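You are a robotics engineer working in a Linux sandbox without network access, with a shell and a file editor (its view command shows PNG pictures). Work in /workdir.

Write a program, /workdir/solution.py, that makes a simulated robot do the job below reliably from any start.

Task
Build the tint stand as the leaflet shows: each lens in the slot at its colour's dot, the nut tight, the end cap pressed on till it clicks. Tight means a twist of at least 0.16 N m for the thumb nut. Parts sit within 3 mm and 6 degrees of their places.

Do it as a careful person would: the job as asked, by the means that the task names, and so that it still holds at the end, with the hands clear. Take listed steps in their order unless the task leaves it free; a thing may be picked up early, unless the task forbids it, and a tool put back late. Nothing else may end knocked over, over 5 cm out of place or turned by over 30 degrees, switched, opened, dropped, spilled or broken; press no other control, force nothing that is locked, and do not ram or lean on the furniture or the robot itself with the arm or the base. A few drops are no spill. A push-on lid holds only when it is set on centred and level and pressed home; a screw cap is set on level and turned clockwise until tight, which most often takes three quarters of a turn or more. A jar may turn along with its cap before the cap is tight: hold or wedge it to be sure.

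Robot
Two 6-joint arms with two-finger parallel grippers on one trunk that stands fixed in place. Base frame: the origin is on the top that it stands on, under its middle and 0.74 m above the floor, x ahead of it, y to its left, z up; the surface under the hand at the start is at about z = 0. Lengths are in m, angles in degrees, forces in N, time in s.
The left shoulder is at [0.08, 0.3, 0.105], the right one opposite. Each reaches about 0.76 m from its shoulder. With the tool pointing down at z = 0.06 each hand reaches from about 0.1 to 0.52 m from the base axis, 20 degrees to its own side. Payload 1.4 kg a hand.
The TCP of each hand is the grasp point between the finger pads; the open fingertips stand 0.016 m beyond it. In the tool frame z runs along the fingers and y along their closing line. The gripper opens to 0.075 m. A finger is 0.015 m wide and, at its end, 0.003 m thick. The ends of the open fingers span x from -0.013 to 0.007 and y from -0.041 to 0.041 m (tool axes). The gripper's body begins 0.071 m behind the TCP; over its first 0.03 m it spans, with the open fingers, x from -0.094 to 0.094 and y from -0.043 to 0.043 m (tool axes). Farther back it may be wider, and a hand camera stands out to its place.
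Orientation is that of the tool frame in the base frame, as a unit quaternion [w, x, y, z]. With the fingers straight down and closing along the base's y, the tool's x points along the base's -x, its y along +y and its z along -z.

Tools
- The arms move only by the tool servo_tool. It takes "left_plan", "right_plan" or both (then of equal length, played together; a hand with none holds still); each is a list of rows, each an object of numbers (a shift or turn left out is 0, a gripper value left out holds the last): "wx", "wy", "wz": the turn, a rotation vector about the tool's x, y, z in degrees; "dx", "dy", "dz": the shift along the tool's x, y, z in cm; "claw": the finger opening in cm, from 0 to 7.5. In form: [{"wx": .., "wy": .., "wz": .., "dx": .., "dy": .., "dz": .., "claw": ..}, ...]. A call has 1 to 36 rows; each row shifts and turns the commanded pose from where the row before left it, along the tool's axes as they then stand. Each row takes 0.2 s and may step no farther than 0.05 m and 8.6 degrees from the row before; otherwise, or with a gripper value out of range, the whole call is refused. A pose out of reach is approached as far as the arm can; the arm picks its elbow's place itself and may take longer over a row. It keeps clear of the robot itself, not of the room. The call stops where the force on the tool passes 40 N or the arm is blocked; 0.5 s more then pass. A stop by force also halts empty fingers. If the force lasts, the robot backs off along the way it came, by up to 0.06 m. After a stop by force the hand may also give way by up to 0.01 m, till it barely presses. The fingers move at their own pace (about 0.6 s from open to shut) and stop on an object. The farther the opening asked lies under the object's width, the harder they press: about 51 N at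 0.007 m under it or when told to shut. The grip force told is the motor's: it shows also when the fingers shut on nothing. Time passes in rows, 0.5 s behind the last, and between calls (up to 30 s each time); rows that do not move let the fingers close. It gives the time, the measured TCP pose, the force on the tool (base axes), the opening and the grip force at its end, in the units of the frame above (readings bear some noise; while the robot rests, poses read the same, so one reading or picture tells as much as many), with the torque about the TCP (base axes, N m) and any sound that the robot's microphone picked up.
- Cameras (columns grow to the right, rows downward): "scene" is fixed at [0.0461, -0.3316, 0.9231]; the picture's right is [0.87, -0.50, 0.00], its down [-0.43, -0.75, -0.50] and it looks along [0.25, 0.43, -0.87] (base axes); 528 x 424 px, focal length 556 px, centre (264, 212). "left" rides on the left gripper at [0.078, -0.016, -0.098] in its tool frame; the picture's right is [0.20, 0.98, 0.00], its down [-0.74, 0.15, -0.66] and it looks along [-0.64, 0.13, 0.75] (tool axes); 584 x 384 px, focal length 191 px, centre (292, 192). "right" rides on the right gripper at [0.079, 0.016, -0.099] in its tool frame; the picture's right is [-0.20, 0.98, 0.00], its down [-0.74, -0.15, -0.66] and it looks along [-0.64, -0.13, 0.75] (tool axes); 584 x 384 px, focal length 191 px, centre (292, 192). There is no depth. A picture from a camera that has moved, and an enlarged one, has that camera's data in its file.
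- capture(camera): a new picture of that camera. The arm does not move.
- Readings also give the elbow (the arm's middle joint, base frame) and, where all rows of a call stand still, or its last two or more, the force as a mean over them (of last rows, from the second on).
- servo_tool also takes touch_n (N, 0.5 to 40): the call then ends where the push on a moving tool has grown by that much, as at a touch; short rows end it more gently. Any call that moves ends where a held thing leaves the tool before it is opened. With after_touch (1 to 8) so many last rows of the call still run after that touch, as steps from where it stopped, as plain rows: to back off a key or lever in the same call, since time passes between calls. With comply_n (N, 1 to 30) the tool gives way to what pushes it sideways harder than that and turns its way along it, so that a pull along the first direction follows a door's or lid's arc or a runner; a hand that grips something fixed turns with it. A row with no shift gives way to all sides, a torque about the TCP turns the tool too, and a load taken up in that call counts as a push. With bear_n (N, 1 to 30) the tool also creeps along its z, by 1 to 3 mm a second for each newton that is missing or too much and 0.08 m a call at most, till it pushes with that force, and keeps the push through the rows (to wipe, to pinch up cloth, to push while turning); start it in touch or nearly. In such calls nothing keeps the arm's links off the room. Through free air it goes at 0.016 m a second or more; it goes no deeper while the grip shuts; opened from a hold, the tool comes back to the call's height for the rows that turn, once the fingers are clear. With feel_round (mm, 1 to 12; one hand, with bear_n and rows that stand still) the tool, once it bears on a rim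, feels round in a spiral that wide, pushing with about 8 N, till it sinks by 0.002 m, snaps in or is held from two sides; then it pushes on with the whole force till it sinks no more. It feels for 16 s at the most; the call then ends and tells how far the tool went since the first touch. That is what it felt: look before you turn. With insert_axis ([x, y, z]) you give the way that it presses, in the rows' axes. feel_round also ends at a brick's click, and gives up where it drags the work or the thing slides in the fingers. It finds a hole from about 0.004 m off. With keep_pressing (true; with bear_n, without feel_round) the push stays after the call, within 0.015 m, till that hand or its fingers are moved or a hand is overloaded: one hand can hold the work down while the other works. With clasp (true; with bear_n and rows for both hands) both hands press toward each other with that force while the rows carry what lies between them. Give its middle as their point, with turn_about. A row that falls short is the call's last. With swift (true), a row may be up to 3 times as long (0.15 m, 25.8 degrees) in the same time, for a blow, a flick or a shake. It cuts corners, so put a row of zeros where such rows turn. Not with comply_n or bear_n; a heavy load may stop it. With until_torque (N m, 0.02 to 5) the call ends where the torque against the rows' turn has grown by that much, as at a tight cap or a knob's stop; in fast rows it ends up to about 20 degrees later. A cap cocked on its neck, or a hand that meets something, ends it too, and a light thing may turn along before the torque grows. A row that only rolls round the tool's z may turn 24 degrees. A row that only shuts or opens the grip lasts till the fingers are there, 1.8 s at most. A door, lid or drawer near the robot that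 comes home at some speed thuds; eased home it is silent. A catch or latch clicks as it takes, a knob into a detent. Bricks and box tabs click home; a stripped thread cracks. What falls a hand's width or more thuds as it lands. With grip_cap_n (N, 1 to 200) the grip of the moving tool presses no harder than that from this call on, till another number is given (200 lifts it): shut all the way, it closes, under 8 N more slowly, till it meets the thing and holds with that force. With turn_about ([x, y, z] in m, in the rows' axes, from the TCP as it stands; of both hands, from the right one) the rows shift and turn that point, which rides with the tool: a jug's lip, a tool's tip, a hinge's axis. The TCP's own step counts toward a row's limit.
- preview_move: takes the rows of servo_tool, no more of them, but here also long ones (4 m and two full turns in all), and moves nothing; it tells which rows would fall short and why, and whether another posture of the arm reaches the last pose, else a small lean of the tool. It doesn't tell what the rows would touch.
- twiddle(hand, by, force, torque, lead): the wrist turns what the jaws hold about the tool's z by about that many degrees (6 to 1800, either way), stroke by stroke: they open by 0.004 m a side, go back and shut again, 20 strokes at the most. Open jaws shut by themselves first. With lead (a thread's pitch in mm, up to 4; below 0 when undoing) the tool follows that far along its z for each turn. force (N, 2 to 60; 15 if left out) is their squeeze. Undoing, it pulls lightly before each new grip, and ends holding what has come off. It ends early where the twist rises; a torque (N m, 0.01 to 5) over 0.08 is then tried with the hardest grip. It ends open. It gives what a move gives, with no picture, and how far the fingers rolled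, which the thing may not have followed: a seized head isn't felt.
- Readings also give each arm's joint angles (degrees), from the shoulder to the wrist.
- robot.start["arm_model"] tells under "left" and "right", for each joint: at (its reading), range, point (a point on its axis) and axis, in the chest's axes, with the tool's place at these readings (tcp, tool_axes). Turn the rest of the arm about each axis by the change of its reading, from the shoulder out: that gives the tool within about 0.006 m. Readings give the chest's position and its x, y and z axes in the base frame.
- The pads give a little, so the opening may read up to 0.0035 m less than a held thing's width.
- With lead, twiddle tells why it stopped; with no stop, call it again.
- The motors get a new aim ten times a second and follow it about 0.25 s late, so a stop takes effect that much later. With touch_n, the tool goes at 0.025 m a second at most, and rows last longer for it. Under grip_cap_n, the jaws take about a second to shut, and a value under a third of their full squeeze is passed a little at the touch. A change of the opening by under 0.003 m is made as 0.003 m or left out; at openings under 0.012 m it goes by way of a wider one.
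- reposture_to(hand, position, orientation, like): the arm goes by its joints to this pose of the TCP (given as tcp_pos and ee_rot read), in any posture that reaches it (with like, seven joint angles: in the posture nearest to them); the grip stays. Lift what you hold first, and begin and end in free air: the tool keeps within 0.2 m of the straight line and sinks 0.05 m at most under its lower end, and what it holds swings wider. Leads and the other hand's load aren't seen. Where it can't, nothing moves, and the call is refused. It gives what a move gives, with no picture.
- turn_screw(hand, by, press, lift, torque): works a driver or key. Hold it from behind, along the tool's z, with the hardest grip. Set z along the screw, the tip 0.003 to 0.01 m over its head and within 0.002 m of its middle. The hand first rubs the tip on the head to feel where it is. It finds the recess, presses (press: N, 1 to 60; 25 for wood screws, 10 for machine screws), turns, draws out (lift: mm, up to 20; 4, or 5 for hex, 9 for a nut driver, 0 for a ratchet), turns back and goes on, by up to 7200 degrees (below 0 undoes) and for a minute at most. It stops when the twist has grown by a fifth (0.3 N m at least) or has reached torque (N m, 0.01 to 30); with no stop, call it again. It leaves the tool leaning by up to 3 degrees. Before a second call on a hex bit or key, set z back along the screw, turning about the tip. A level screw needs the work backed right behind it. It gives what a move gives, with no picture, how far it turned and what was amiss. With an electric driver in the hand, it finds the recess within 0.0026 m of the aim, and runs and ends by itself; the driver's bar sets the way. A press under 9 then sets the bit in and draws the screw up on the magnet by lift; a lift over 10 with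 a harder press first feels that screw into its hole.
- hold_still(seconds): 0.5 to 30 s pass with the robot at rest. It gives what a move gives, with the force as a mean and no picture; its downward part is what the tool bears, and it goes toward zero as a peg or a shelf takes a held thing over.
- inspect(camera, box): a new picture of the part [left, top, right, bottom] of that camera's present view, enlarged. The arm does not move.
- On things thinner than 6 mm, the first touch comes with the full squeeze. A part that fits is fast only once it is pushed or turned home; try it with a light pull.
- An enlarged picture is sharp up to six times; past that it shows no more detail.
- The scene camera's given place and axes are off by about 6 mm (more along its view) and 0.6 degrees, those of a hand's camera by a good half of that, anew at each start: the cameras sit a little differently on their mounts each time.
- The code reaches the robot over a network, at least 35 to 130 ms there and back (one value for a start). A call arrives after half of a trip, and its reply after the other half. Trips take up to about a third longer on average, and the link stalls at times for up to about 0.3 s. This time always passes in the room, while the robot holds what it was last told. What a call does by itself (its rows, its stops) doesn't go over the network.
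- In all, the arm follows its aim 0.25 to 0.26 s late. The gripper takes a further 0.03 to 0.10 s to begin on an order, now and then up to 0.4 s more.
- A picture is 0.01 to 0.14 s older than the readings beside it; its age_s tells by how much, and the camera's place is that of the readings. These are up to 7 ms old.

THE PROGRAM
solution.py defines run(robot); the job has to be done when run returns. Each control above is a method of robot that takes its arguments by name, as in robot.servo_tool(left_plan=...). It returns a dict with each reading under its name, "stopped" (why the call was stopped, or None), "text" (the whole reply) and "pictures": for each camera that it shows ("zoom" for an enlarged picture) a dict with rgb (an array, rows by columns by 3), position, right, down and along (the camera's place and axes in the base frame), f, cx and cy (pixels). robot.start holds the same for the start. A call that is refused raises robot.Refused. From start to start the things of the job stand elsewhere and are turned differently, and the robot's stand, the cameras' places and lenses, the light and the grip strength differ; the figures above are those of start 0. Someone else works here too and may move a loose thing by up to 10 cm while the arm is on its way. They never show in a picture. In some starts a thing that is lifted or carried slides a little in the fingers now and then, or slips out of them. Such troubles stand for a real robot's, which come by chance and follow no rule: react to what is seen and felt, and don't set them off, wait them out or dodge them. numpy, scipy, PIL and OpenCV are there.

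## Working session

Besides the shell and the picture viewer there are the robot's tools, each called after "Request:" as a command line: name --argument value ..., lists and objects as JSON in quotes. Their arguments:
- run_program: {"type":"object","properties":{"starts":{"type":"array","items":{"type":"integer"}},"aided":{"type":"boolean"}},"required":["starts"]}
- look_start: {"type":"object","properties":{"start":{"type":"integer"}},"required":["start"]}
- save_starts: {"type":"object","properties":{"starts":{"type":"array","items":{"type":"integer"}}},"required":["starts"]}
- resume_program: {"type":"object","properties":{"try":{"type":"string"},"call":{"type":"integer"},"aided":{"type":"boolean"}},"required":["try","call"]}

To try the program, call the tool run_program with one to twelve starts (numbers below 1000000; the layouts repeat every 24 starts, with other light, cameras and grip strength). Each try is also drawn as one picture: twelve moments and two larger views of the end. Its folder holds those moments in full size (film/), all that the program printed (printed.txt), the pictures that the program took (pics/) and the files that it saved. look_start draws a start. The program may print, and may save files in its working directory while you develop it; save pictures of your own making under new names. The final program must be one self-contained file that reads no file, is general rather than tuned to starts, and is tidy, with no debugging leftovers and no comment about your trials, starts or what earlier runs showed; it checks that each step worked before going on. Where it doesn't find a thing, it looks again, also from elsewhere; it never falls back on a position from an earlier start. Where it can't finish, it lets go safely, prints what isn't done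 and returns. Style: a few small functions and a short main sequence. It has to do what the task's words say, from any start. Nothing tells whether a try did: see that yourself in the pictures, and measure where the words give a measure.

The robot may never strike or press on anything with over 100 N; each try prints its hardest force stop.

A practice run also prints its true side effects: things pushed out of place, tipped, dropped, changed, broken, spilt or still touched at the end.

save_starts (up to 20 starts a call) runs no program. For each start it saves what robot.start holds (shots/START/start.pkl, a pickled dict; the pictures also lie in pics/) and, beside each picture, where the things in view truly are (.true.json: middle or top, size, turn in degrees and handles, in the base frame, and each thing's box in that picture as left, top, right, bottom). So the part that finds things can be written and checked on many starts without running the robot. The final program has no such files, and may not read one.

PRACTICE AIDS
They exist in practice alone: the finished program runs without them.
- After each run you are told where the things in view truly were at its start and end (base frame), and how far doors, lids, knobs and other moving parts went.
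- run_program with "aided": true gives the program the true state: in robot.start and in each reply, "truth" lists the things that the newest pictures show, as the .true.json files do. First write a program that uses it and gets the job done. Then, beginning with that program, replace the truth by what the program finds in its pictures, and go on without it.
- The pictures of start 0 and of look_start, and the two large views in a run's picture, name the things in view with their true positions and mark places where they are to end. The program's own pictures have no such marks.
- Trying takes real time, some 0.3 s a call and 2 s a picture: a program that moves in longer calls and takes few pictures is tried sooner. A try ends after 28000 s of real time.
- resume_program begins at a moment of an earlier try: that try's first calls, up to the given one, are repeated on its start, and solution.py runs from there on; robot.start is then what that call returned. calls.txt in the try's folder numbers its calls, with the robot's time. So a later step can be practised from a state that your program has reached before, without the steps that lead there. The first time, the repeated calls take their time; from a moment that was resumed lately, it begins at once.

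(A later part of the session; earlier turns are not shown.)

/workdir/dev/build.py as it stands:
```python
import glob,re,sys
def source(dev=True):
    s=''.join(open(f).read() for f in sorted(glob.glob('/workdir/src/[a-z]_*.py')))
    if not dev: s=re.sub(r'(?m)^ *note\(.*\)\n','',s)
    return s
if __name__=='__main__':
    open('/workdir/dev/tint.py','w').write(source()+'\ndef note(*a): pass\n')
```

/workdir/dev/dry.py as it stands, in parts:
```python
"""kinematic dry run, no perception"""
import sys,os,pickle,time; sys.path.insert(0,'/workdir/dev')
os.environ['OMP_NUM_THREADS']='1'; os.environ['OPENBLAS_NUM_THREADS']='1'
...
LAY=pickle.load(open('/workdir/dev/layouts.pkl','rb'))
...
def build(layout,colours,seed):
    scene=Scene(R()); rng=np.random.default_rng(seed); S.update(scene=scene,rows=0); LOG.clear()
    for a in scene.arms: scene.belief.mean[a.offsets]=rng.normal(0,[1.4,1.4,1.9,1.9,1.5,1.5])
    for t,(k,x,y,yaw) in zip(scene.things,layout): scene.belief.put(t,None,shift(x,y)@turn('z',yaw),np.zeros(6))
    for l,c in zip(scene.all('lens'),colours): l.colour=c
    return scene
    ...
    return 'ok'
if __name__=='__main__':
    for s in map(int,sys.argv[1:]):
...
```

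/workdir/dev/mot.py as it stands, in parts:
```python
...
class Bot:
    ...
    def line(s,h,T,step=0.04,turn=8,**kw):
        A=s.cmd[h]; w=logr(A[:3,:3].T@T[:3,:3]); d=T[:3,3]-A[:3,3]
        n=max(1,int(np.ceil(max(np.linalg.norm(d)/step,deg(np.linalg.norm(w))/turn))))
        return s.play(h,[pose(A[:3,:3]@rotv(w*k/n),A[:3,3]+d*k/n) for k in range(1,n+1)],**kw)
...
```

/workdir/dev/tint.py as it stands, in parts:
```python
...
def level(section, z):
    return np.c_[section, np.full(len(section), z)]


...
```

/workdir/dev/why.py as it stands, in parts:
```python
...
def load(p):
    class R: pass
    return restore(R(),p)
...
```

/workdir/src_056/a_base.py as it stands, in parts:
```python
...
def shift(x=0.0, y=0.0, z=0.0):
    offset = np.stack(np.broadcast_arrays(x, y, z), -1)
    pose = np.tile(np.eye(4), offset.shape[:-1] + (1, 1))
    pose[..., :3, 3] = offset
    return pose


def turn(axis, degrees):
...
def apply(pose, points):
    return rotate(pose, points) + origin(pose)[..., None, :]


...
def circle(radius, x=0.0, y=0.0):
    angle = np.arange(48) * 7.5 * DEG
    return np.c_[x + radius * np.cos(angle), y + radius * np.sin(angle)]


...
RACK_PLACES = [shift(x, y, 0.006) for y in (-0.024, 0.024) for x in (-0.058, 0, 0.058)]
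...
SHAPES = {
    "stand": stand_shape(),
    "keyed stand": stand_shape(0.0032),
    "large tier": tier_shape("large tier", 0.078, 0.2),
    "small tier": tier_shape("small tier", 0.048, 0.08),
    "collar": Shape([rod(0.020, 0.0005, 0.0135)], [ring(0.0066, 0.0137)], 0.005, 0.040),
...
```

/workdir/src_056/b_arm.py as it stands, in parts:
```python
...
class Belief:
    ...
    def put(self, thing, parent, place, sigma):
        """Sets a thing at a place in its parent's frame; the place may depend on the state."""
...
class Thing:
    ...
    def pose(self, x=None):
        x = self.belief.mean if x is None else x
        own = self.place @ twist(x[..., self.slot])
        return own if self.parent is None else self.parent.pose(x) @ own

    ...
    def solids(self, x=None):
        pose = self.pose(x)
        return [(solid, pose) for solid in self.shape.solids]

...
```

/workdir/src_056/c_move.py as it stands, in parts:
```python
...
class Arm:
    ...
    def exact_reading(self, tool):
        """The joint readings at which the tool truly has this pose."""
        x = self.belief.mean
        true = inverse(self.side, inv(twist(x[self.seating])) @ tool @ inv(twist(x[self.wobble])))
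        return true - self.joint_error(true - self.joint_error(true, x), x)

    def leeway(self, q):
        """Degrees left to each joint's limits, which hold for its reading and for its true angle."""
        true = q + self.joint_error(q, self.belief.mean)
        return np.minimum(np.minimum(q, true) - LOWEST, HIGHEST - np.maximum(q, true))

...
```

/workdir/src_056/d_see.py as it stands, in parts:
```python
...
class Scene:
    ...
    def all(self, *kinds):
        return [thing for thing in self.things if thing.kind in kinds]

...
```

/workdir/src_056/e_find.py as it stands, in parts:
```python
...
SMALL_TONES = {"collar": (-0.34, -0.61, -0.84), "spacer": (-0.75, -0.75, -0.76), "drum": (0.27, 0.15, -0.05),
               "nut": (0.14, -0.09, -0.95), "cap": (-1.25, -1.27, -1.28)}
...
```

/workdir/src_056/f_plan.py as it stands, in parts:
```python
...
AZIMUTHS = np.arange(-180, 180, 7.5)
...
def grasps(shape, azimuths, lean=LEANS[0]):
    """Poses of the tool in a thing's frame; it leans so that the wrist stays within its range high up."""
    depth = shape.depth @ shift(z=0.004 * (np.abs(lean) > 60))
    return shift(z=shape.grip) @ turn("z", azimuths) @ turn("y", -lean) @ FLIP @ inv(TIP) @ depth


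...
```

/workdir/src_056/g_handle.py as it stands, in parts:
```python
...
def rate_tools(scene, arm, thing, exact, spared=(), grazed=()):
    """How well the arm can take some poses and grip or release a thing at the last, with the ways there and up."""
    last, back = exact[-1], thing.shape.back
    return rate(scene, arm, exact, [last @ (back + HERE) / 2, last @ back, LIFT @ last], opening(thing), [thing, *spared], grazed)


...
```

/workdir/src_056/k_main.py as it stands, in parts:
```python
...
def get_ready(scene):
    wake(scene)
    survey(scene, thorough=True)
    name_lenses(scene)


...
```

```bash
cd /workdir && python3 dev/build.py && (timeout 500 python3 dev/dry.py 12 13 14 15 16 17 > /tmp/d1.txt 2>&1 & timeout 500 python3 dev/dry.py 18 19 20 21 22 23 > /tmp/d2.txt 2>&1; wait); cut -c1-260 /tmp/d1.txt /tmp/d2.txt
```

```text
12 ok 20s rows 853s
     0 1 0 -4.4 | 1 0 0 -3.4 | 0 0 0 -3.7 | 1 0 0 -3.7 | 0 0 0 -4.8 | 1 1 0 -3.6 | 0 0 0 -3.3 | 1 0 0 -3.4 | 1 1 0 -6.0 | 0 6 0 -5.8 | 1 0 0 -5.4 | 0 3 0 -4.7
     station [0.24 0.  ] 0.06462729005126927 []
     stand at [ 0.238 -0.004  0.   ] 1.0
13 ok 20s rows 972s
     0 0 0 -4.9 | 1 1 0 -3.7 | 0 1 0 -4.1 | 1 0 0 -3.3 | 0 0 0 -3.3 | 1 0 0 -3.3 | 0 0 0 -3.6 | 1 0 0 -3.6 | 1 3 0 -4.8 | 0 5 0 -4.6 | 1 1 0 -5.9 | 0 1 0 -5.9
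     station [0.24 0.  ] 0.01471621056233452 ['collar']
     carry collar [ 0.201 -0.064] [ 0.3  -0.32]
     carry stand [ 0.307 -0.032] [0.24 0.  ]
     stand at [0.24 0.   0.  ] 172.50000003860555
     carry stand [0.24 0.  ] [0.24 0.  ]
     stand at [0.24 0.   0.  ] 90.00000002259566
     carry small tier [ 0.202 -0.185] [ 0.3  -0.36]
     carry nut [ 0.179 -0.302] [ 0.3  -0.32]
14 ok 38s rows 1090s
     0 0 0 -4.0 | 1 0 0 -3.6 | 1 0 0 -3.5 | 0 2 5 -6.8 | 1 0 0 -3.4 | 1 5 0 -4.7 | 1 1 0 -3.7 | 1 3 0 -4.7 | 0 0 0 -5.9 | 1 1 0 -6.0
     station [0.24 0.  ] 0.08228352972957328 []
     carry stand [ 0.285 -0.038] [0.24 0.  ]
     stand at [ 0.24 -0.    0.  ] -150.0000002126351
     carry stand [ 0.24 -0.  ] [0.24 0.  ]
     stand at [ 0.24 -0.    0.  ] -90.00000025454686
     anyhow [np.float64(-5.2), np.float64(-inf), np.float64(-inf), np.float64(-inf)] [-0.005 -0.01   0.034 -1.603  0.882  0.355]
     handing left 0.042 [-0.002  0.011  0.027  0.597  1.337 -1.64 ] [-24.651  -0.891 101.276  49.515 -71.519 -58.753] -2.0856479144681384
     handing right 0.042 [ 0.003 -0.01   0.024 -1.068  0.342  1.166] [ 26.948  -8.585 135.507 -61.365  31.534 -40.913] -1.3505948305627897
     handing left 0.042 [-0.003  0.01   0.024  0.367  1.145 -1.654] [-18.994  12.243  99.163  48.433 -59.344  90.391] -1.541237597257864
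     handing right 0.042 [ 0.002 -0.01   0.023 -0.916  0.546  1.308] [ 27.289  -8.871 135.057 -60.682  26.524 -71.853] -1.6493167988954616
     !! trouble no pose to seat the green lens
     handing left 0.004 [ 0.005 -0.     0.051 -3.048  0.     0.76 ] [-39.962 -20.382 112.309  25.828 -27.282 -24.009] 16.623660609296326
     anyhow [np.float64(-5.2), np.float64(-inf), np.float64(-inf), np.float64(-3.9)] [ 0.019 -0.     0.046  2.734 -0.    -1.547]
     handing right 0.042 [-0.002 -0.01   0.023 -0.565  0.948  1.554] [ 26.546 -14.574 101.67   17.746  25.372 -35.845] -0.7136992481592639
     handing left 0.004 [ 0.008 -0.     0.053  3.042 -0.    -0.787] [-43.121 -14.773 117.317   8.839 -31.737 -40.585] -2.1982140098195506
15 ok 19s rows 972s
     0 0 0 -3.5 | 0 1 0 -3.5 | 0 0 0 -3.2 | 0 0 0 -3.3 | 0 2 0 -6.6 | 1 0 0 -3.2 | 0 0 0 -4.3 | 1 1 0 -3.6 | 1 5 0 -4.3 | 0 3 0 -4.8 | 0 1 0 -6.0 | 0 1 0 -7.7
     LIMIT right [143.   76.   66.   -0.3  66.9  63. ] cap
     station [0.225 0.005] -0.018287297068338842 ['cap']
     carry cap [0.32  0.029] [0.36 0.14]
     carry stand [0.263 0.336] [0.225 0.005]
     LIMIT right [76.  76.1 66.  -0.1 67.4 64.2] stand
     LIMIT right [93.6 76.  66.  -0.3 66.9 63. ] stand
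     stand at [0.225 0.005 0.   ] -74.99999994314449
     carry stand [0.225 0.005] [0.225 0.005]
     LIMIT right [76.  76.1 66.  -0.1 67.4 64.2] stand
     LIMIT right [93.6 76.  66.  -0.3 66.9 63. ] stand
     stand at [0.225 0.005 0.   ] -89.99999994188987
     LIMIT right [79.2 76.  60.5 -0.3 66.9 63. ] purple
     LIMIT right [121.5  76.8  66.1   0.3  67.2  57.4] red
     LIMIT right [89.2 76.  66.  -0.3 66.9 62.6] red
     carry small tier [0.121 0.133] [0.3  0.28]
     LIMIT right [83.2 68.6 56.  -0.3 39.2 61. ] brown
     LIMIT right [97.1 60.  45.5 -0.3 56.6 63. ] brown
16 ok 37s rows 920s
     0 0 0 -3.1 | 1 0 0 -3.4 | 0 0 0 -4.7 | 1 1 0 -3.6 | 0 0 0 -3.5 | 1 0 0 -4.2 | 0 1 0 -3.5 | 1 0 0 -3.4 | 1 3 0 -5.8 | 0 0 0 -6.0 | 0 5 0 -4.4 | 0 5 0 -4.4
     station [0.245 0.015] 0.02731478742914953 []
     carry stand [0.329 0.   ] [0.245 0.015]
     stand at [0.245 0.015 0.   ] 157.5000007130714
     carry stand [0.245 0.015] [0.245 0.015]
     stand at [0.245 0.015 0.   ] -179.9999992532309
17 FAIL blue: no pose to seat the blue lens at [0.298 0.062 0.328] 45s rows 732s
     1 1 0 -4.8
     station [ 0.25 -0.01] -0.11420210320200753 ['drum']
     carry drum [ 0.36  -0.025] [ 0.34 -0.18]
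     carry stand [ 0.481 -0.21 ] [ 0.25 -0.01]
     stand at [ 0.25 -0.01  0.  ] -105.00000005108448
     carry stand [ 0.25 -0.01] [ 0.25 -0.01]
     stand at [ 0.25 -0.01  0.  ] -90.0000000475374
     handing right 0.042 [ 0.     0.01   0.023  0.749  0.749 -1.438] [ 23.769 -22.409  98.86   36.636  34.071 -32.484] 0.4654303770943573
     handing left 0.004 [-0.008  0.     0.049  0.     2.409  0.   ] [-39.317 -19.912 119.555  -5.739 -27.184 -31.444] 15.37370632317092
     handing right 0.042 [ 0.     0.01   0.023  0.749  0.749 -1.438] [ 33.872 -20.367 117.047   6.121  23.465 -41.911] 0.20439478582742665
     handing left 0.004 [-0.007  0.     0.05   0.     2.531  0.   ] [-44.167 -15.444 118.34   -9.101 -26.295 -25.318] 16.07970489878802
     !! trouble no pose to seat the blue lens
     handing right 0.042 [ 0.     0.01   0.023  0.749  0.749 -1.438] [ 40.754 -25.745 107.867  24.56   16.102 -42.516] 0.34166121458669996
     handing left 0.004 [-0.011  0.     0.047  0.     2.199  0.   ] [-31.487 -20.757 113.617  21.805 -31.18   -1.74 ] 15.823838976476964
     handing right 0.042 [ 0.     0.01   0.023  0.749  0.749 -1.438] [ 24.776 -17.843 123.618  15.574  36.555 -53.632] -0.1519070976884298
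     handing left 0.004 [-0.002  0.     0.055  0.     2.897  0.   ] [-47.39  -22.023 123.894  -5.016 -19.62  -49.532] -2.1983303389180415
     !! trouble no pose to seat the blue lens
     handing right 0.042 [ 0.     0.01   0.023  0.749  0.749 -1.438] [ 18.54  -25.372 127.649  -0.749  39.827 -46.961] 0.5518860618538444
     handing left 0.004 [-0.008  0.     0.049  0.     2.409  0.   ] [-49.874  -7.74  109.794  -5.832 -20.216 -29.685] 15.603930730151284
     handing right 0.042 [ 0.     0.01   0.023  0.749  0.749 -1.438] [ 23.4   -25.624 114.721  17.495  28.207 -42.389] 0.2043929126328825
     handing left 0.004 [-0.008  0.     0.049  0.     2.409  0.   ] [-41.857  -4.822  92.052  23.316 -28.911 -22.208] 16.58860350192601
     !! trouble no pose to seat the blue lens
     handing right 0.042 [ 0.     0.01   0.023  0.749  0.749 -1.438] [ 22.814 -15.955 106.438  14.152  36.263 -25.322] 0.20437779021295488
     handing left 0.004 [-0.008  0.     0.049  0.     2.409  0.   ] [-42.933 -12.775 116.095   1.81  -25.013 -18.949] 15.857363979419167
     handing right 0.042 [ 0.     0.01   0.023  0.749  0.749 -1.438] [ 32.51   -8.2   105.344   8.729  38.61  -46.373] 0.20442035622708787
     handing left 0.004 [-0.005  0.     0.051  0.     2.653  0.   ] [-40.885  -9.508 101.457  13.893 -37.493 -52.092] 16.965063966084475
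     !! trouble no pose to seat the blue lens
     handing right 0.042 [ 0.     0.01   0.023  0.749  0.749 -1.438] [ 33.6   -23.449 113.018  23.63   26.746 -43.125] 0.4442228311480947
     handing left 0.004 [-0.011  0.     0.047  0.     2.199  0.   ] [-41.299 -18.603 119.44   -5.02  -21.401 -16.31 ] 13.793795311375533
     handing right 0.042 [ 0.     0.01   0.023  0.749  0.749 -1.438] [ 37.007 -25.221 111.408  18.376  23.092 -40.792] -0.1518996917863107
     handing left 0.004 [-0.002  0.     0.055  0.     2.897  0.   ] [-44.582 -19.742 109.744  19.742 -29.555 -48.398] -2.19833735578916
     !! trouble no pose to seat the blue lens
     handing right 0.042 [ 0.     0.01   0.023  0.749  0.749 -1.438] [ 26.722 -24.776 117.671   8.057  35.569 -36.642] 0.5518835398903503
     handing left 0.004 [-0.011  0.     0.047  0.     2.199  0.   ] [-33.207 -20.488 122.066 -12.362 -29.092 -10.87 ] 14.107164847521009
     handing right 0.042 [ 0.     0.01   0.023  0.749  0.749 -1.438] [ 26.777 -22.091 107.624  13.907  25.381 -37.753] -0.15190980795937392
     handing left 0.004 [-0.007  0.     0.05   0.     2.531  0.   ] [-36.503 -36.499 120.87    8.406 -31.982 -36.867] 18.075900260083994
     !! trouble no pose to seat the blue lens
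18 ok 20s rows 961s
     0 0 0 -3.7 | 1 2 0 -5.8 | 0 0 0 -3.3 | 1 0 0 -3.4 | 0 1 0 -4.2 | 1 0 0 -3.4 | 1 5 0 -4.3 | 1 1 0 -3.8 | 1 5 0 -4.4 | 0 3 0 -5.0 | 1 1 0 -5.9 | 0 1 0 -6.0
     LIMIT right [143.   76.   66.   -1.7  68.   61.4] None
     station [0.24 0.  ] 0.056537230231243185 []
     carry stand [ 0.379 -0.046] [0.24 0.  ]
     LIMIT right [109.6  76.4  56.3  -1.2  68.3  62.5] stand
     LIMIT right [88.7 76.  66.  -1.7 68.  61.4] stand
     LIMIT right [80.1 76.1 61.3 -1.6 68.6 63. ] stand
     LIMIT right [97.6 76.  61.3 -1.7 67.8 61.4] stand
     stand at [ 0.24 -0.    0.  ] -142.50000139211446
     carry stand [ 0.24 -0.  ] [0.24 0.  ]
     LIMIT right [82.1 76.1 65.8 -1.5 68.6 62.9] stand
     LIMIT right [94.4 76.  66.  -1.7 68.  61.4] stand
     LIMIT right [80.1 76.1 61.3 -1.6 68.6 63. ] stand
     LIMIT right [97.6 76.  61.4 -1.7 67.8 61.4] stand
     stand at [ 0.24 -0.    0.  ] -90.00000149361375
     LIMIT right [107.3  57.3  35.7  -1.5  67.7  62.3] collar
     LIMIT right [88.6 59.3 34.7 -1.7 69.  76. ] collar
     LIMIT right [89.5 76.  66.  -1.7 68.  61.4] collar
     carry large tier [0.292 0.156] [0.28 0.24]
     LIMIT right [143.1  75.9  32.3  -1.5  52.1  38.8] teal
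     LIMIT right [69.8 39.2 41.2 -1.7 53.3 41.3] teal
     LIMIT right [142.3  76.9  50.8  -1.3  58.7  34. ] yellow
     LIMIT right [103.2  76.   66.   -1.7  67.2  61.4] yellow
     LIMIT right [134.1  76.8  49.2  -1.5  58.7  24.7] purple
     LIMIT right [74.9 75.2 39.3 -1.8 58.6 22.8] purple
     LIMIT right [84.1 76.  60.8 -1.7 68.  61.4] purple
     LIMIT right [102.2  73.3  41.2  -1.4  52.6  61.6] orange
     LIMIT right [100.1  68.   29.8  -1.7  54.4  90.7] orange
     LIMIT right [95.7 57.4 28.9 -1.7 68.  61.4] orange
     LIMIT right [141.2  74.4  25.7  -1.6  68.1  32.3] red
     LIMIT right [93.8 76.  66.  -1.7 68.  61.4] red
     LIMIT right [129.5  76.3  59.1  -0.4  68.   61.9] spacer
     LIMIT right [89.5 76.  66.  -1.7 68.  61.4] spacer
     LIMIT right [116.4  76.   55.5  -1.5  64.1  60. ] small tier
     LIMIT right [89.7 74.1 35.9 -1.7 64.2 60.2] small tier
     LIMIT right [91.4 76.  66.  -1.7 68.  61.4] small tier
     LIMIT right [130.8  71.2  33.2  -1.6  33.1  17.5] brown
     LIMIT right [102.5  62.5  46.8  -1.7  52.5  61.4] brown
     LIMIT right [138.2  76.9  40.   -1.4  68.1  48.8] grey
     LIMIT right [90.7 76.  56.7 -1.7 68.  61. ] grey
     LIMIT right [127.7  75.8  48.   -1.3  68.1  61.8] spacer
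     LIMIT right [85.6 76.  62.6 -1.7 68.  61.4] spacer
     carry nut [ 0.179 -0.296] [ 0.28 -0.2 ]
     LIMIT right [115.5  76.   49.8  -1.7  68.   61.7] nut
     LIMIT right [139.5  76.   64.8  -1.7  68.   61.4] nut
     LIMIT right [111.9  61.   38.   -1.5  68.4  62.3] nut
     LIMIT right [88.6 63.1 32.4 -1.  71.5 82.4] nut
     LIMIT right [89.5 76.  51.7 -1.7 68.  61.4] nut
     LIMIT right [88.5 76.2 51.5 -1.5 68.3 62.2] nut
     LIMIT right [78.3 76.  45.7 -1.7 63.3 55.7] nut
     LIMIT right [129.5  56.1  35.7  -0.4  61.8  57.5] cap
     LIMIT right [88.6 59.3 32.3  0.1 64.  66.5] cap
     LIMIT right [89.5 76.  48.6 -1.7 68.  61.4] cap
19 ok 16s rows 937s
     0 0 0 -4.9 | 1 1 0 -3.7 | 0 1 0 -4.2 | 1 0 0 -3.4 | 0 0 0 -3.3 | 1 0 0 -3.4 | 0 0 0 -3.6 | 1 0 0 -3.8 | 1 3 0 -4.9 | 0 3 0 -4.7 | 1 1 0 -6.0 | 0 1 0 -5.9
     station [0.24 0.  ] 0.00438043026370416 []
     carry stand [ 0.222 -0.077] [0.24 0.  ]
     stand at [ 0.24 -0.    0.  ] 44.99999971349927
     carry stand [ 0.24 -0.  ] [0.24 0.  ]
     stand at [ 0.24 -0.    0.  ] 89.99999971051336
     carry large tier [0.231 0.189] [0.26 0.44]
20 FAIL nut: no pose to move the nut at [ 0.136 -0.324  0.   ] 22s rows 921s
     0 0 0 -4.9 | 1 1 5 -5.1 | 0 1 0 -4.1 | 1 0 0 -3.4 | 0 0 0 -3.3 | 1 0 0 -3.4 | 0 0 0 -3.7 | 1 0 5 -4.9 | 1 3 0 -5.5 | 0 3 0 -4.8 | 1 1 0 -6.0 | 0 1 0 -5.9
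     station [0.24 0.  ] 0.05038234300462868 ['spacer']
     carry spacer [ 0.222 -0.015] [ 0.28 -0.2 ]
     carry stand [ 0.325 -0.069] [0.24 0.  ]
     stand at [ 0.24 -0.    0.  ] 134.99999992404275
     carry stand [ 0.24 -0.  ] [0.24 0.  ]
     stand at [0.24 0.   0.  ] 90.00000069922561
     carry large tier [0.256 0.172] [0.28 0.4 ]
     carry small tier [ 0.11  -0.142] [ 0.3  -0.32]
     carry nut [ 0.136 -0.324] [ 0.28 -0.4 ]
     !! trouble no pose to move the nut
     carry nut [ 0.136 -0.324] [ 0.3  -0.36]
     !! trouble no pose to move the nut
     carry nut [ 0.136 -0.324] [ 0.22 -0.48]
     !! trouble no pose to move the nut
     carry nut [ 0.136 -0.324] [ 0.3  -0.42]
     !! trouble no pose to move the nut
     carry nut [ 0.136 -0.324] [ 0.34 -0.2 ]
     !! trouble no pose to move the nut
     carry nut [ 0.136 -0.324] [ 0.3  -0.52]
     !! trouble no pose to move the nut
21 ok 19s rows 976s
     0 0 0 -4.8 | 1 1 0 -3.6 | 0 1 0 -4.1 | 1 0 0 -3.4 | 0 0 0 -3.2 | 1 0 0 -3.5 | 0 0 0 -3.7 | 1 0 0 -3.7 | 1 5 0 -4.5 | 0 3 0 -5.0 | 1 1 0 -5.9 | 0 1 0 -6.0
     LIMIT left [143.   76.   64.5   0.4  67.9  61.8] nut
     station [0.24 0.  ] 0.053341231773170183 ['small tier']
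     carry small tier [ 0.204 -0.047] [ 0.24 -0.46]
     carry stand [ 0.347 -0.026] [0.24 0.  ]
     LIMIT left [80.1 76.  64.5  0.4 67.9 61.8] stand
     stand at [ 0.24 -0.    0.  ] 97.49999984724505
     carry stand [ 0.24 -0.  ] [0.24 0.  ]
     LIMIT left [91.3 76.  64.5  0.4 67.9 61.8] stand
     LIMIT left [80.1 76.  64.5  0.4 67.9 61.8] stand
     stand at [0.24 0.   0.  ] 90.00000035282986
     carry large tier [0.307 0.16 ] [0.26 0.24]
     LIMIT left [143.   72.4  50.1   0.4  60.5  22.8] large tier
     LIMIT left [83.1 76.  64.5  0.4 67.9 61.8] large tier
     LIMIT left [101.4  76.   48.1   0.4  50.5  28.7] blue
     LIMIT left [99.5 76.  51.2  0.4 60.1 32.2] blue
     LIMIT left [138.8  76.1  55.9   0.5  68.   38.3] green
     LIMIT left [77.6 76.  46.4  0.4 74.3 39.5] green
     LIMIT left [78.9 76.  64.5  0.4 67.9 61.8] green
     LIMIT left [138.2  76.1  59.1   0.5  60.6  40.2] pink
     LIMIT left [98.3 76.  60.1  0.4 67.9 61.8] pink
     LIMIT left [139.9  76.1  64.5   0.5  60.1  20.5] orange
     LIMIT left [98.  76.  64.5  0.4 60.2 33.9] orange
     LIMIT left [141.3  76.1  64.5   0.5  46.1  21.2] brown
     LIMIT left [101.6  76.   64.5   0.5  45.9  26.4] brown
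     LIMIT left [106.3  76.   64.5   0.4  58.4  61.8] brown
     LIMIT left [143.   76.1  57.5   0.5  68.   29.7] grey
     LIMIT left [90.6 76.  61.6  0.4 67.9 61.3] grey
     LIMIT left [89.6 76.  64.5  0.4 67.9 61.8] drum
     LIMIT left [100.1  76.   50.7   0.4  62.9  56.2] nut
22 ok 24s rows 989s
     0 0 0 -5.5 | 1 0 0 -3.5 | 0 1 0 -4.7 | 0 0 0 -3.1 | 0 0 0 -3.1 | 1 0 0 -3.4 | 0 0 0 -3.5 | 1 1 0 -3.7 | 1 5 0 -4.3 | 0 3 0 -4.7 | 1 1 0 -5.8 | 0 1 0 -5.9
     station [ 0.24  -0.025] -0.001500000000000029 ['collar', 'nut']
     carry collar [ 0.118 -0.024] [ 0.3 -0.3]
     carry nut [0.316 0.031] [0.38 0.36]
     carry stand [0.349 0.143] [ 0.24  -0.025]
     stand at [ 0.24  -0.025  0.   ] 52.500000036186066
     carry stand [ 0.24  -0.025] [ 0.24  -0.025]
     stand at [ 0.24  -0.025  0.   ] 89.999999881019
     carry cap [ 0.116 -0.181] [ 0.28 -0.18]
23 ok 20s rows 916s
     0 0 0 -5.1 | 1 1 0 -3.6 | 0 0 0 -4.2 | 1 0 0 -3.3 | 0 0 0 -3.2 | 1 0 0 -3.4 | 0 0 0 -3.5 | 1 0 0 -3.6 | 1 5 0 -4.4 | 0 3 0 -4.5 | 1 1 0 -5.8 | 0 1 0 -6.0
     station [0.24 0.  ] 0.037700347183489025 ['spacer']
     carry spacer [0.139 0.011] [0.3  0.36]
     carry stand [ 0.253 -0.057] [0.24 0.  ]
     stand at [ 0.24 -0.    0.  ] 112.49999941262305
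     carry stand [ 0.24 -0.  ] [0.24 0.  ]
     stand at [ 0.24 -0.    0.  ] 90.0000000099782
     carry large tier [0.268 0.172] [0.24 0.5 ]
```

```bash
cd /workdir && cat > dev/plotlay.py <<'E'
import sys; sys.path.insert(0,'/workdir/dev')
from dry import *
import cv2
def draw(layout,colours,title):
    W=400; im=np.full((280,W,3),255,np.uint8)
    px=lambda p:(int(200-p[1]*270),int(250-p[0]*270))
    for b in (0.3,-0.3): cv2.circle(im,px((0.06,b)),int(.05*270),(0,0,0),1)
    cv2.circle(im,px((0,0)),int(.045*270),(0,0,0),1)
    cv2.drawMarker(im,px((.24,0)),(0,0,255),cv2.MARKER_CROSS,8)
    for k,x,y,yaw in layout:
        P=shift(x,y)@turn('z',yaw); sh=SHAPES[k]; c=apply(P,sh.solids[0].corners)[:,:2]
        h=cv2.convexHull(np.array([px(p) for p in c])); col={'stand':(0,0,200),'rack':(0,140,0),'leaflet':(150,150,150)}.get(k,(200,80,0))
        cv2.polylines(im,[h],True,col,1)
        if k=='rack':
            for pl in RACK_PLACES:
                e=apply(P@pl,np.array([[-.021,0,0],[.021,0,0]])); cv2.line(im,px(e[0]),px(e[1]),col,1)
        if k in SMALL_TONES: cv2.putText(im,k[:2],px((x,y)),0,.3,(0,0,0))
    cv2.putText(im,title,(5,15),0,.5,(0,0,0)); cv2.rectangle(im,(0,0),(W-1,279),(0,0,0))
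    return im
ims=[draw(*LAY[k],str(k)) for k in range(24)]
cv2.imwrite('/tmp/lay.png',np.vstack([np.hstack(ims[i:i+4]) for i in range(0,24,4)]))
E
python3 dev/plotlay.py
```

```text
(no output)
```

View /tmp/lay.png

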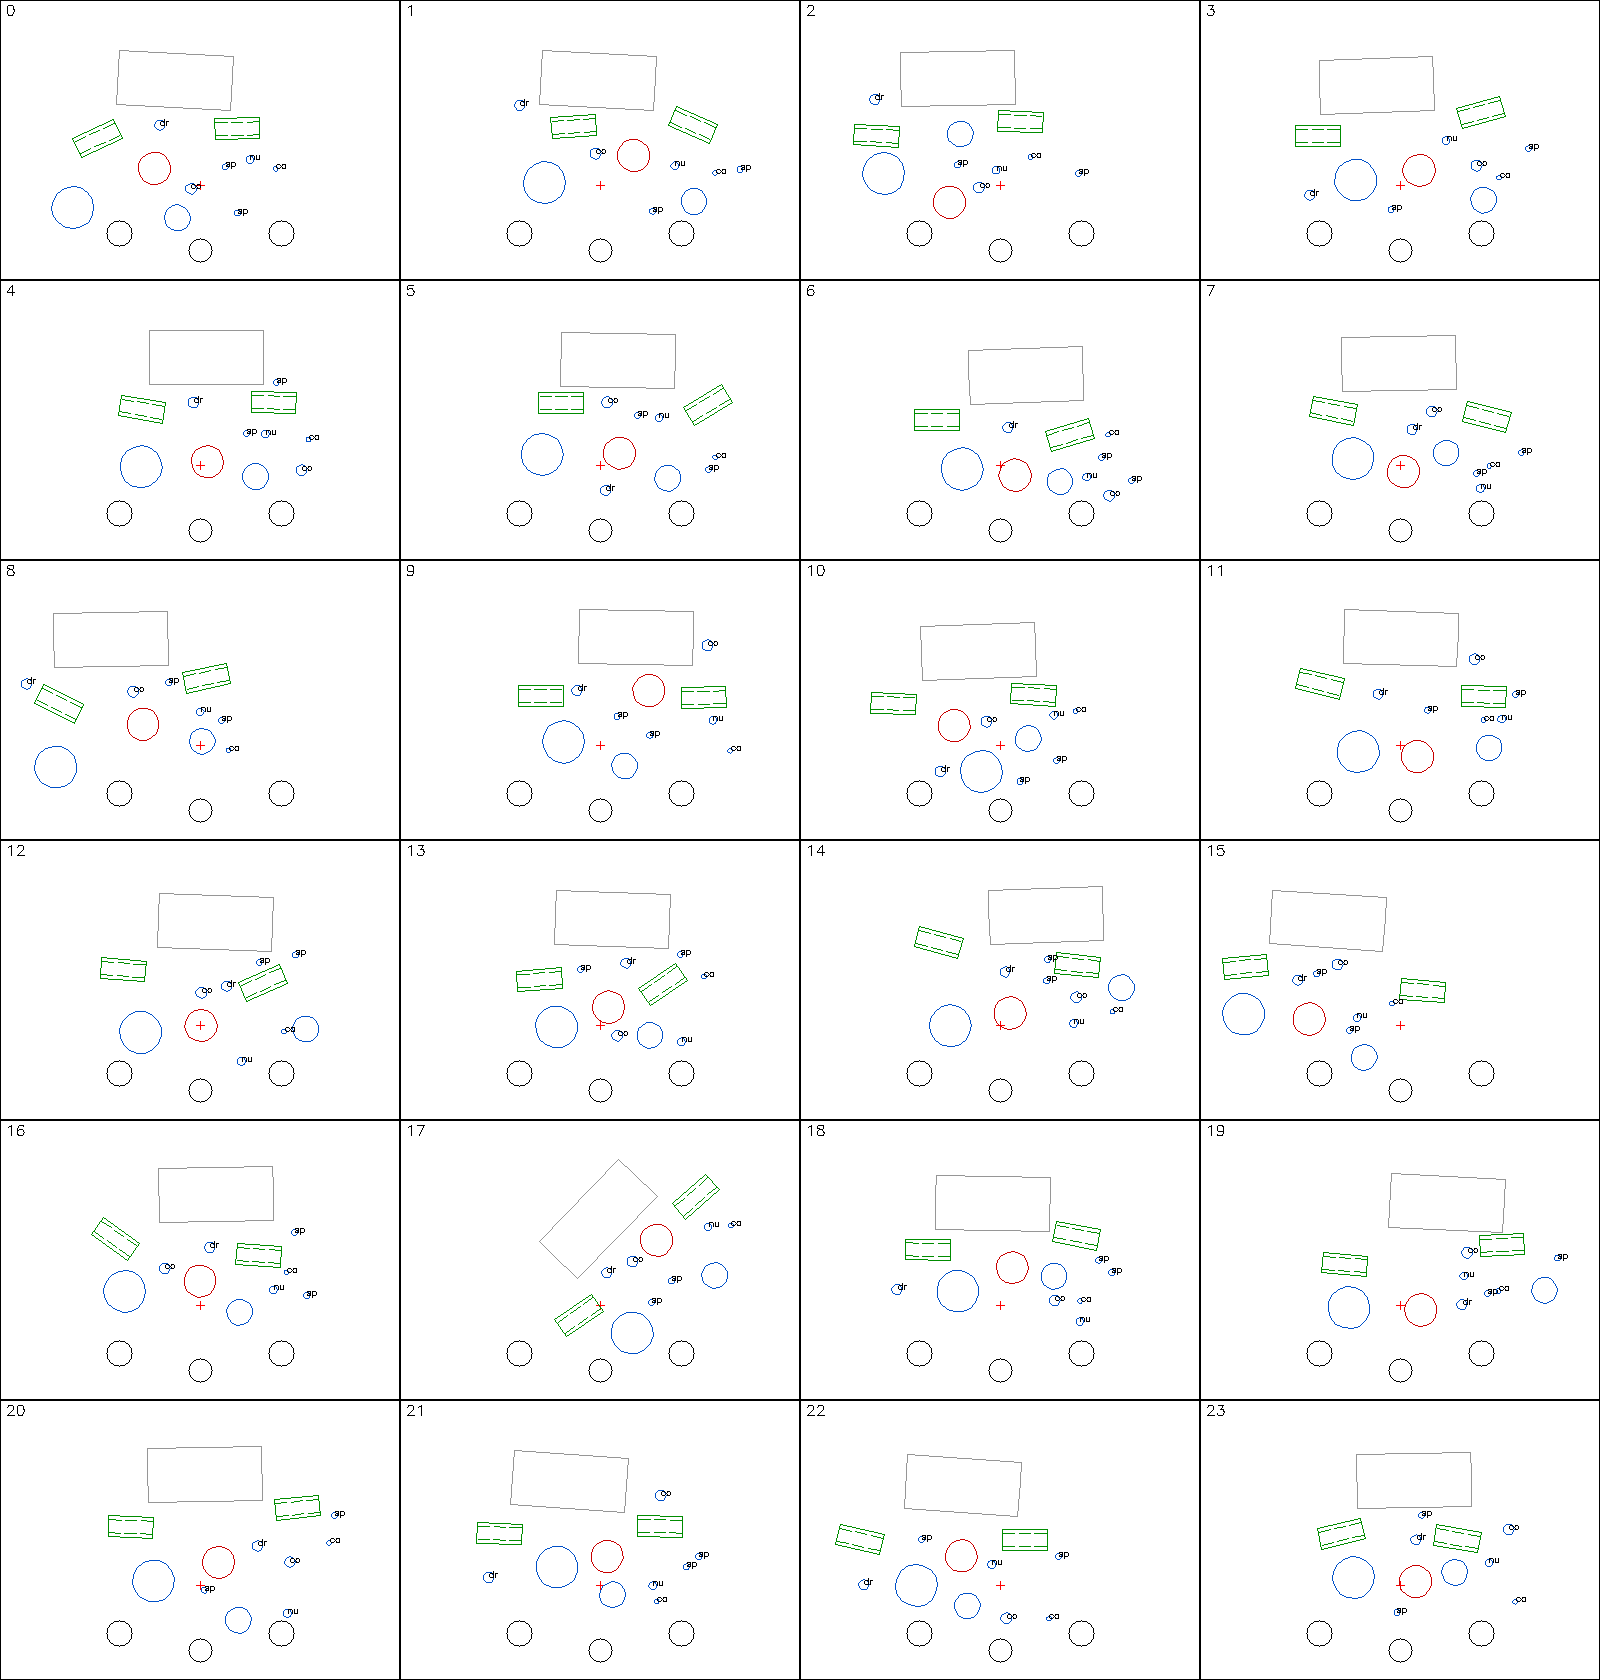

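```bash
cd /workdir && cat > dev/near.py <<'E'
import sys; sys.path.insert(0,'/workdir/dev')
from dry import *
def table(scene,part):
    for arm in scene.arms:
        print(arm.name)
        for lean in range(-70,90,10):
            t=part.pose()@grasps(part.shape,AZIMUTHS,lean)
            sc=rate_tools(scene,arm,part,[t]); lee=arm.leeway(arm.exact_reading(t)).min(-1)
            if lee.max()>3: print('%4d'%lean,''.join('#' if s>-np.inf else 'x' if l>3 else '.' for s,l in zip(sc,lee)))
if __name__=='__main__':
    scene=build(*LAY[20],20)
    for a in scene.arms: scene.belief.mean[a.offsets]=0
    tint.get_ready(scene); table(scene,scene.all('nut')[0])
    scene=build(*LAY[22],22)
    for a in scene.arms: scene.belief.mean[a.offsets]=0
    tint.get_ready(scene); c=scene.all('collar')[0]; scene.belief.put(c,None,shift(.071,-.025),np.zeros(6)); table(scene,c)
E
python3 dev/near.py; ls runs/056_start20 runs/056_start22/film shots/20 shots/20/pics
```

```text
left
  40 ..........xxxxxxx...............................
  50 .......xxxxxxxxxxxxx............................
  60 ......xxxxxxxxxxxxxxx...........................
  70 .....xxxxxxxxxxxxxxxxx..........................
  80 .....xxxxxxxxxxxxxxxxx..........................
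right
 -70 ..xxxxxxxxxxxxxxxxxxxxxxxxxxxxxxxxxxxxxxxxxxx...
 -60 ..xxxxxxxxxxxxxxxxxxxxxxxxxxxxxxxxxxxxxxxxxxx...
 -50 ..xxxxxxxxxxxxxxxxxxxxxxxxxxxxxxxxxxxxxxxxxxx...
 -40 ..xxxxxxxxxxxxxxxxxx####xxxxxxxxxxxxxxxxxxxxx...
 -30 .xxxxxxxxxxxxxxxxxxxxxxxxxxxxxxxxxxxxxxxxxxxx...
 -20 .xxxxxxxxxxxxxxxxxxxxxxxxxxxxxxxxxxxxxxxxxxx....
 -10 .xxxxxxxxxxxxxxxxxxxxxxxxxxxxxxxxxxxxxxxxxx.....
   0 ...xxxxxxxxxxxxxxxxxxxxxxxxxxxxxxxxxxxxxxx......
  10 ......xxxxxxxxxxxxxxxxxxxxxxxxxxxxxxxxx.........
  20 .........xxxxxxxxxxxxxxxxxxxxxxxxxxx............
  30 ............xxxxxxxxxxxxxxxxxxxx................
left
 -70 x........................xxxxx.............xxxxx
 -60 xx......................xxxxxxx............xxxxx
 -50 xxx....................xxxxxxxx............xxxxx
 -40 xxxx.................xxxxxxxxxx............xxxxx
 -30 xxxxxxx............xxxxxxxxxxxx............xxxxx
 -20 xxxxxxxxxxxxxxxxxxxxxxxxxxxxxx.............xxxxx
 -10 xxxxxxxxxxxxxxxxxxxxxxxxxxxxxx..............xxxx
   0 xxxxxxxxxxxxxxxxxxxxxxxxxxxxx...............xxxx
  10 xxxxxxxxxxxxxxxxxxxxxxxxxxxx.................xxx
  20 xxxxxxxxxxxxxxxxxxxxxxxxxxxx..................xx
  30 xxxxxxxxxxxxxxxxxxxxxxxxxxx....................x
  40 xxxxxxxxxxxxxxxxxxxxxxxxxx......................
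  50 .xxxxxxxxxxxxxxxxxxxxxxx........................
  60 ..xxxxxxxxxxxxxxxxxxxxx.........................
  70 ...xxxxxxxx...xxxxxxxx..........................
  80 ....xxxxx........xxxx...........................
right
 -70 xxxxxxx...........xxxxxxx.......................
 -60 xxxxxxx..........xxxxxxxxx....................xx
 -50 xxxxxxx..........xxxxxxxxxx..................xxx
 -40 xxxxxxx..........xxxxxxxxxxxxx.............xxxxx
 -30 xxxxxxx...........xxxxxxxxxxxxxxxx....xxxxxxxxxx
 -20 xxxxxx............xxxxxxxxxxxxxxxxxxxxxxxxxxxxxx
 -10 xxxxx..............xxxxxxxxxxxxxxxxxxxxxxxxxxxxx
   0 xxxxx...............xxxxxxxxxxxxxxxxxxxxxxxxxxxx
  10 xxxx.................xxxxxxxxxxxxxxxxxxxxxxxxxxx
  20 xxx...................xxxxxxxxxxxxxxxxxxxxxxxxxx
  30 xx.....................xxxxxxxxxxxxxxxxxxxxxxxxx
  40 x.......................xxxxxxxxxxxxxxxxxxxxxxxx
  50 .........................xxxxxxxxxxxxxxxxxx###x.
  60 ..........................xxxxxxxx....xxxxxxxx..
  70 ...........................xxxxx........xxxxx...
  80 .............................xx..........xxx....
runs/056_start20:
calls.txt
film
film.png
log.txt
pics
printed.txt
solution.py

runs/056_start22/film:
00_0s.png
01_51s.png
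02_114s.png
03_167s.png
04_242s.png
05_344s.png
06_551s.png
07_773s.png
08_964s.png
09_1136s.png
10_1406s.png
11_1582s.png

shots/20:
pics
start.pkl

shots/20/pics:
000_left.json
000_left.png
000_left.true.json
000_right.json
000_right.png
000_right.true.json
000_scene.json
000_scene.png
000_scene.true.json
```

View /workdir/runs/056_start22/film/11_1582s.png

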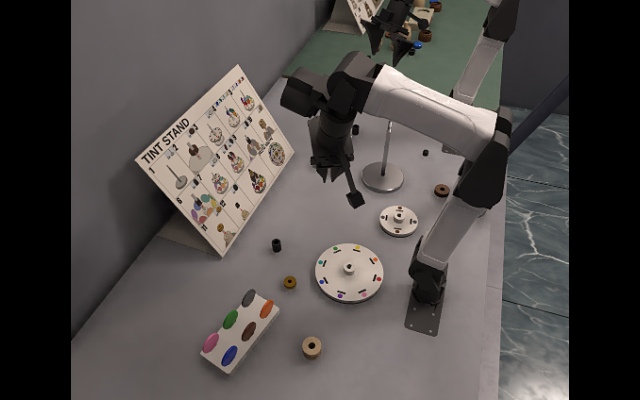

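View /workdir/shots/20/pics/000_scene.png

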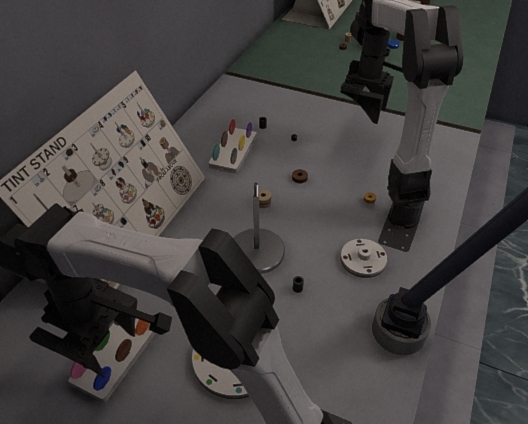

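```bash
cd /workdir && cat > /tmp/ov.py <<'E'
import sys; sys.path.insert(0,'/workdir/dev')
from tint import *
import pickle
ims=[]
for s in (20,21,13):
    st=pickle.load(open(f'/workdir/shots/{s}/start.pkl','rb')); p=st['pictures']['scene']
    print(s,p['position'])
    K=4; im=cv2.resize(p['rgb'][...,::-1],None,fx=K,fy=K,interpolation=cv2.INTER_CUBIC); im=np.clip(im*1.6,0,255).astype(np.uint8)
    R=np.array([p['right'],p['down'],p['along']])
    def px(P):
        c=(P-np.array(p['position']))@R.T; return ((c[:,:2]/c[:,2:]*p['f']+[p['cx'],p['cy']])*K).astype(int)
    for (x,y),rs in (((0,0),[(0.045,0),(0.045,0.03),(0.06,0),(0.02,0.15),(0.02,.3)]),((0.06,-.3),[(0.04,0),(0.04,.05),(0.07,0),(.05,.105)]),((0.06,.3),[(0.04,0),(0.04,.05),(0.07,0),(.05,.105)])):
        for r,z in rs: cv2.polylines(im,[px(level(circle(r,x,y),z))],True,(0,255,0) if z==0 else (0,200,255),1)
    for c in ([0,0,0.06],[0.06,-.3,0.05]):
        u,v=px(np.array([c]))[0]; pad=np.pad(im,((300,300),(300,300),(0,0))); ims.append(pad[v+300-250:v+300+250,u+300-250:u+300+250])
ims=[i if i.shape==(500,500,3) else np.zeros((500,500,3),np.uint8) for i in ims]
cv2.imwrite('/tmp/ov.png',np.vstack([np.hstack(ims[::2]),np.hstack(ims[1::2])]))
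E
python3 /tmp/ov.py
```

```text
20 [0.0251 0.5701 0.8274]
21 [-0.256  -0.7531  0.9406]
13 [0.0418 0.1311 0.9777]
```

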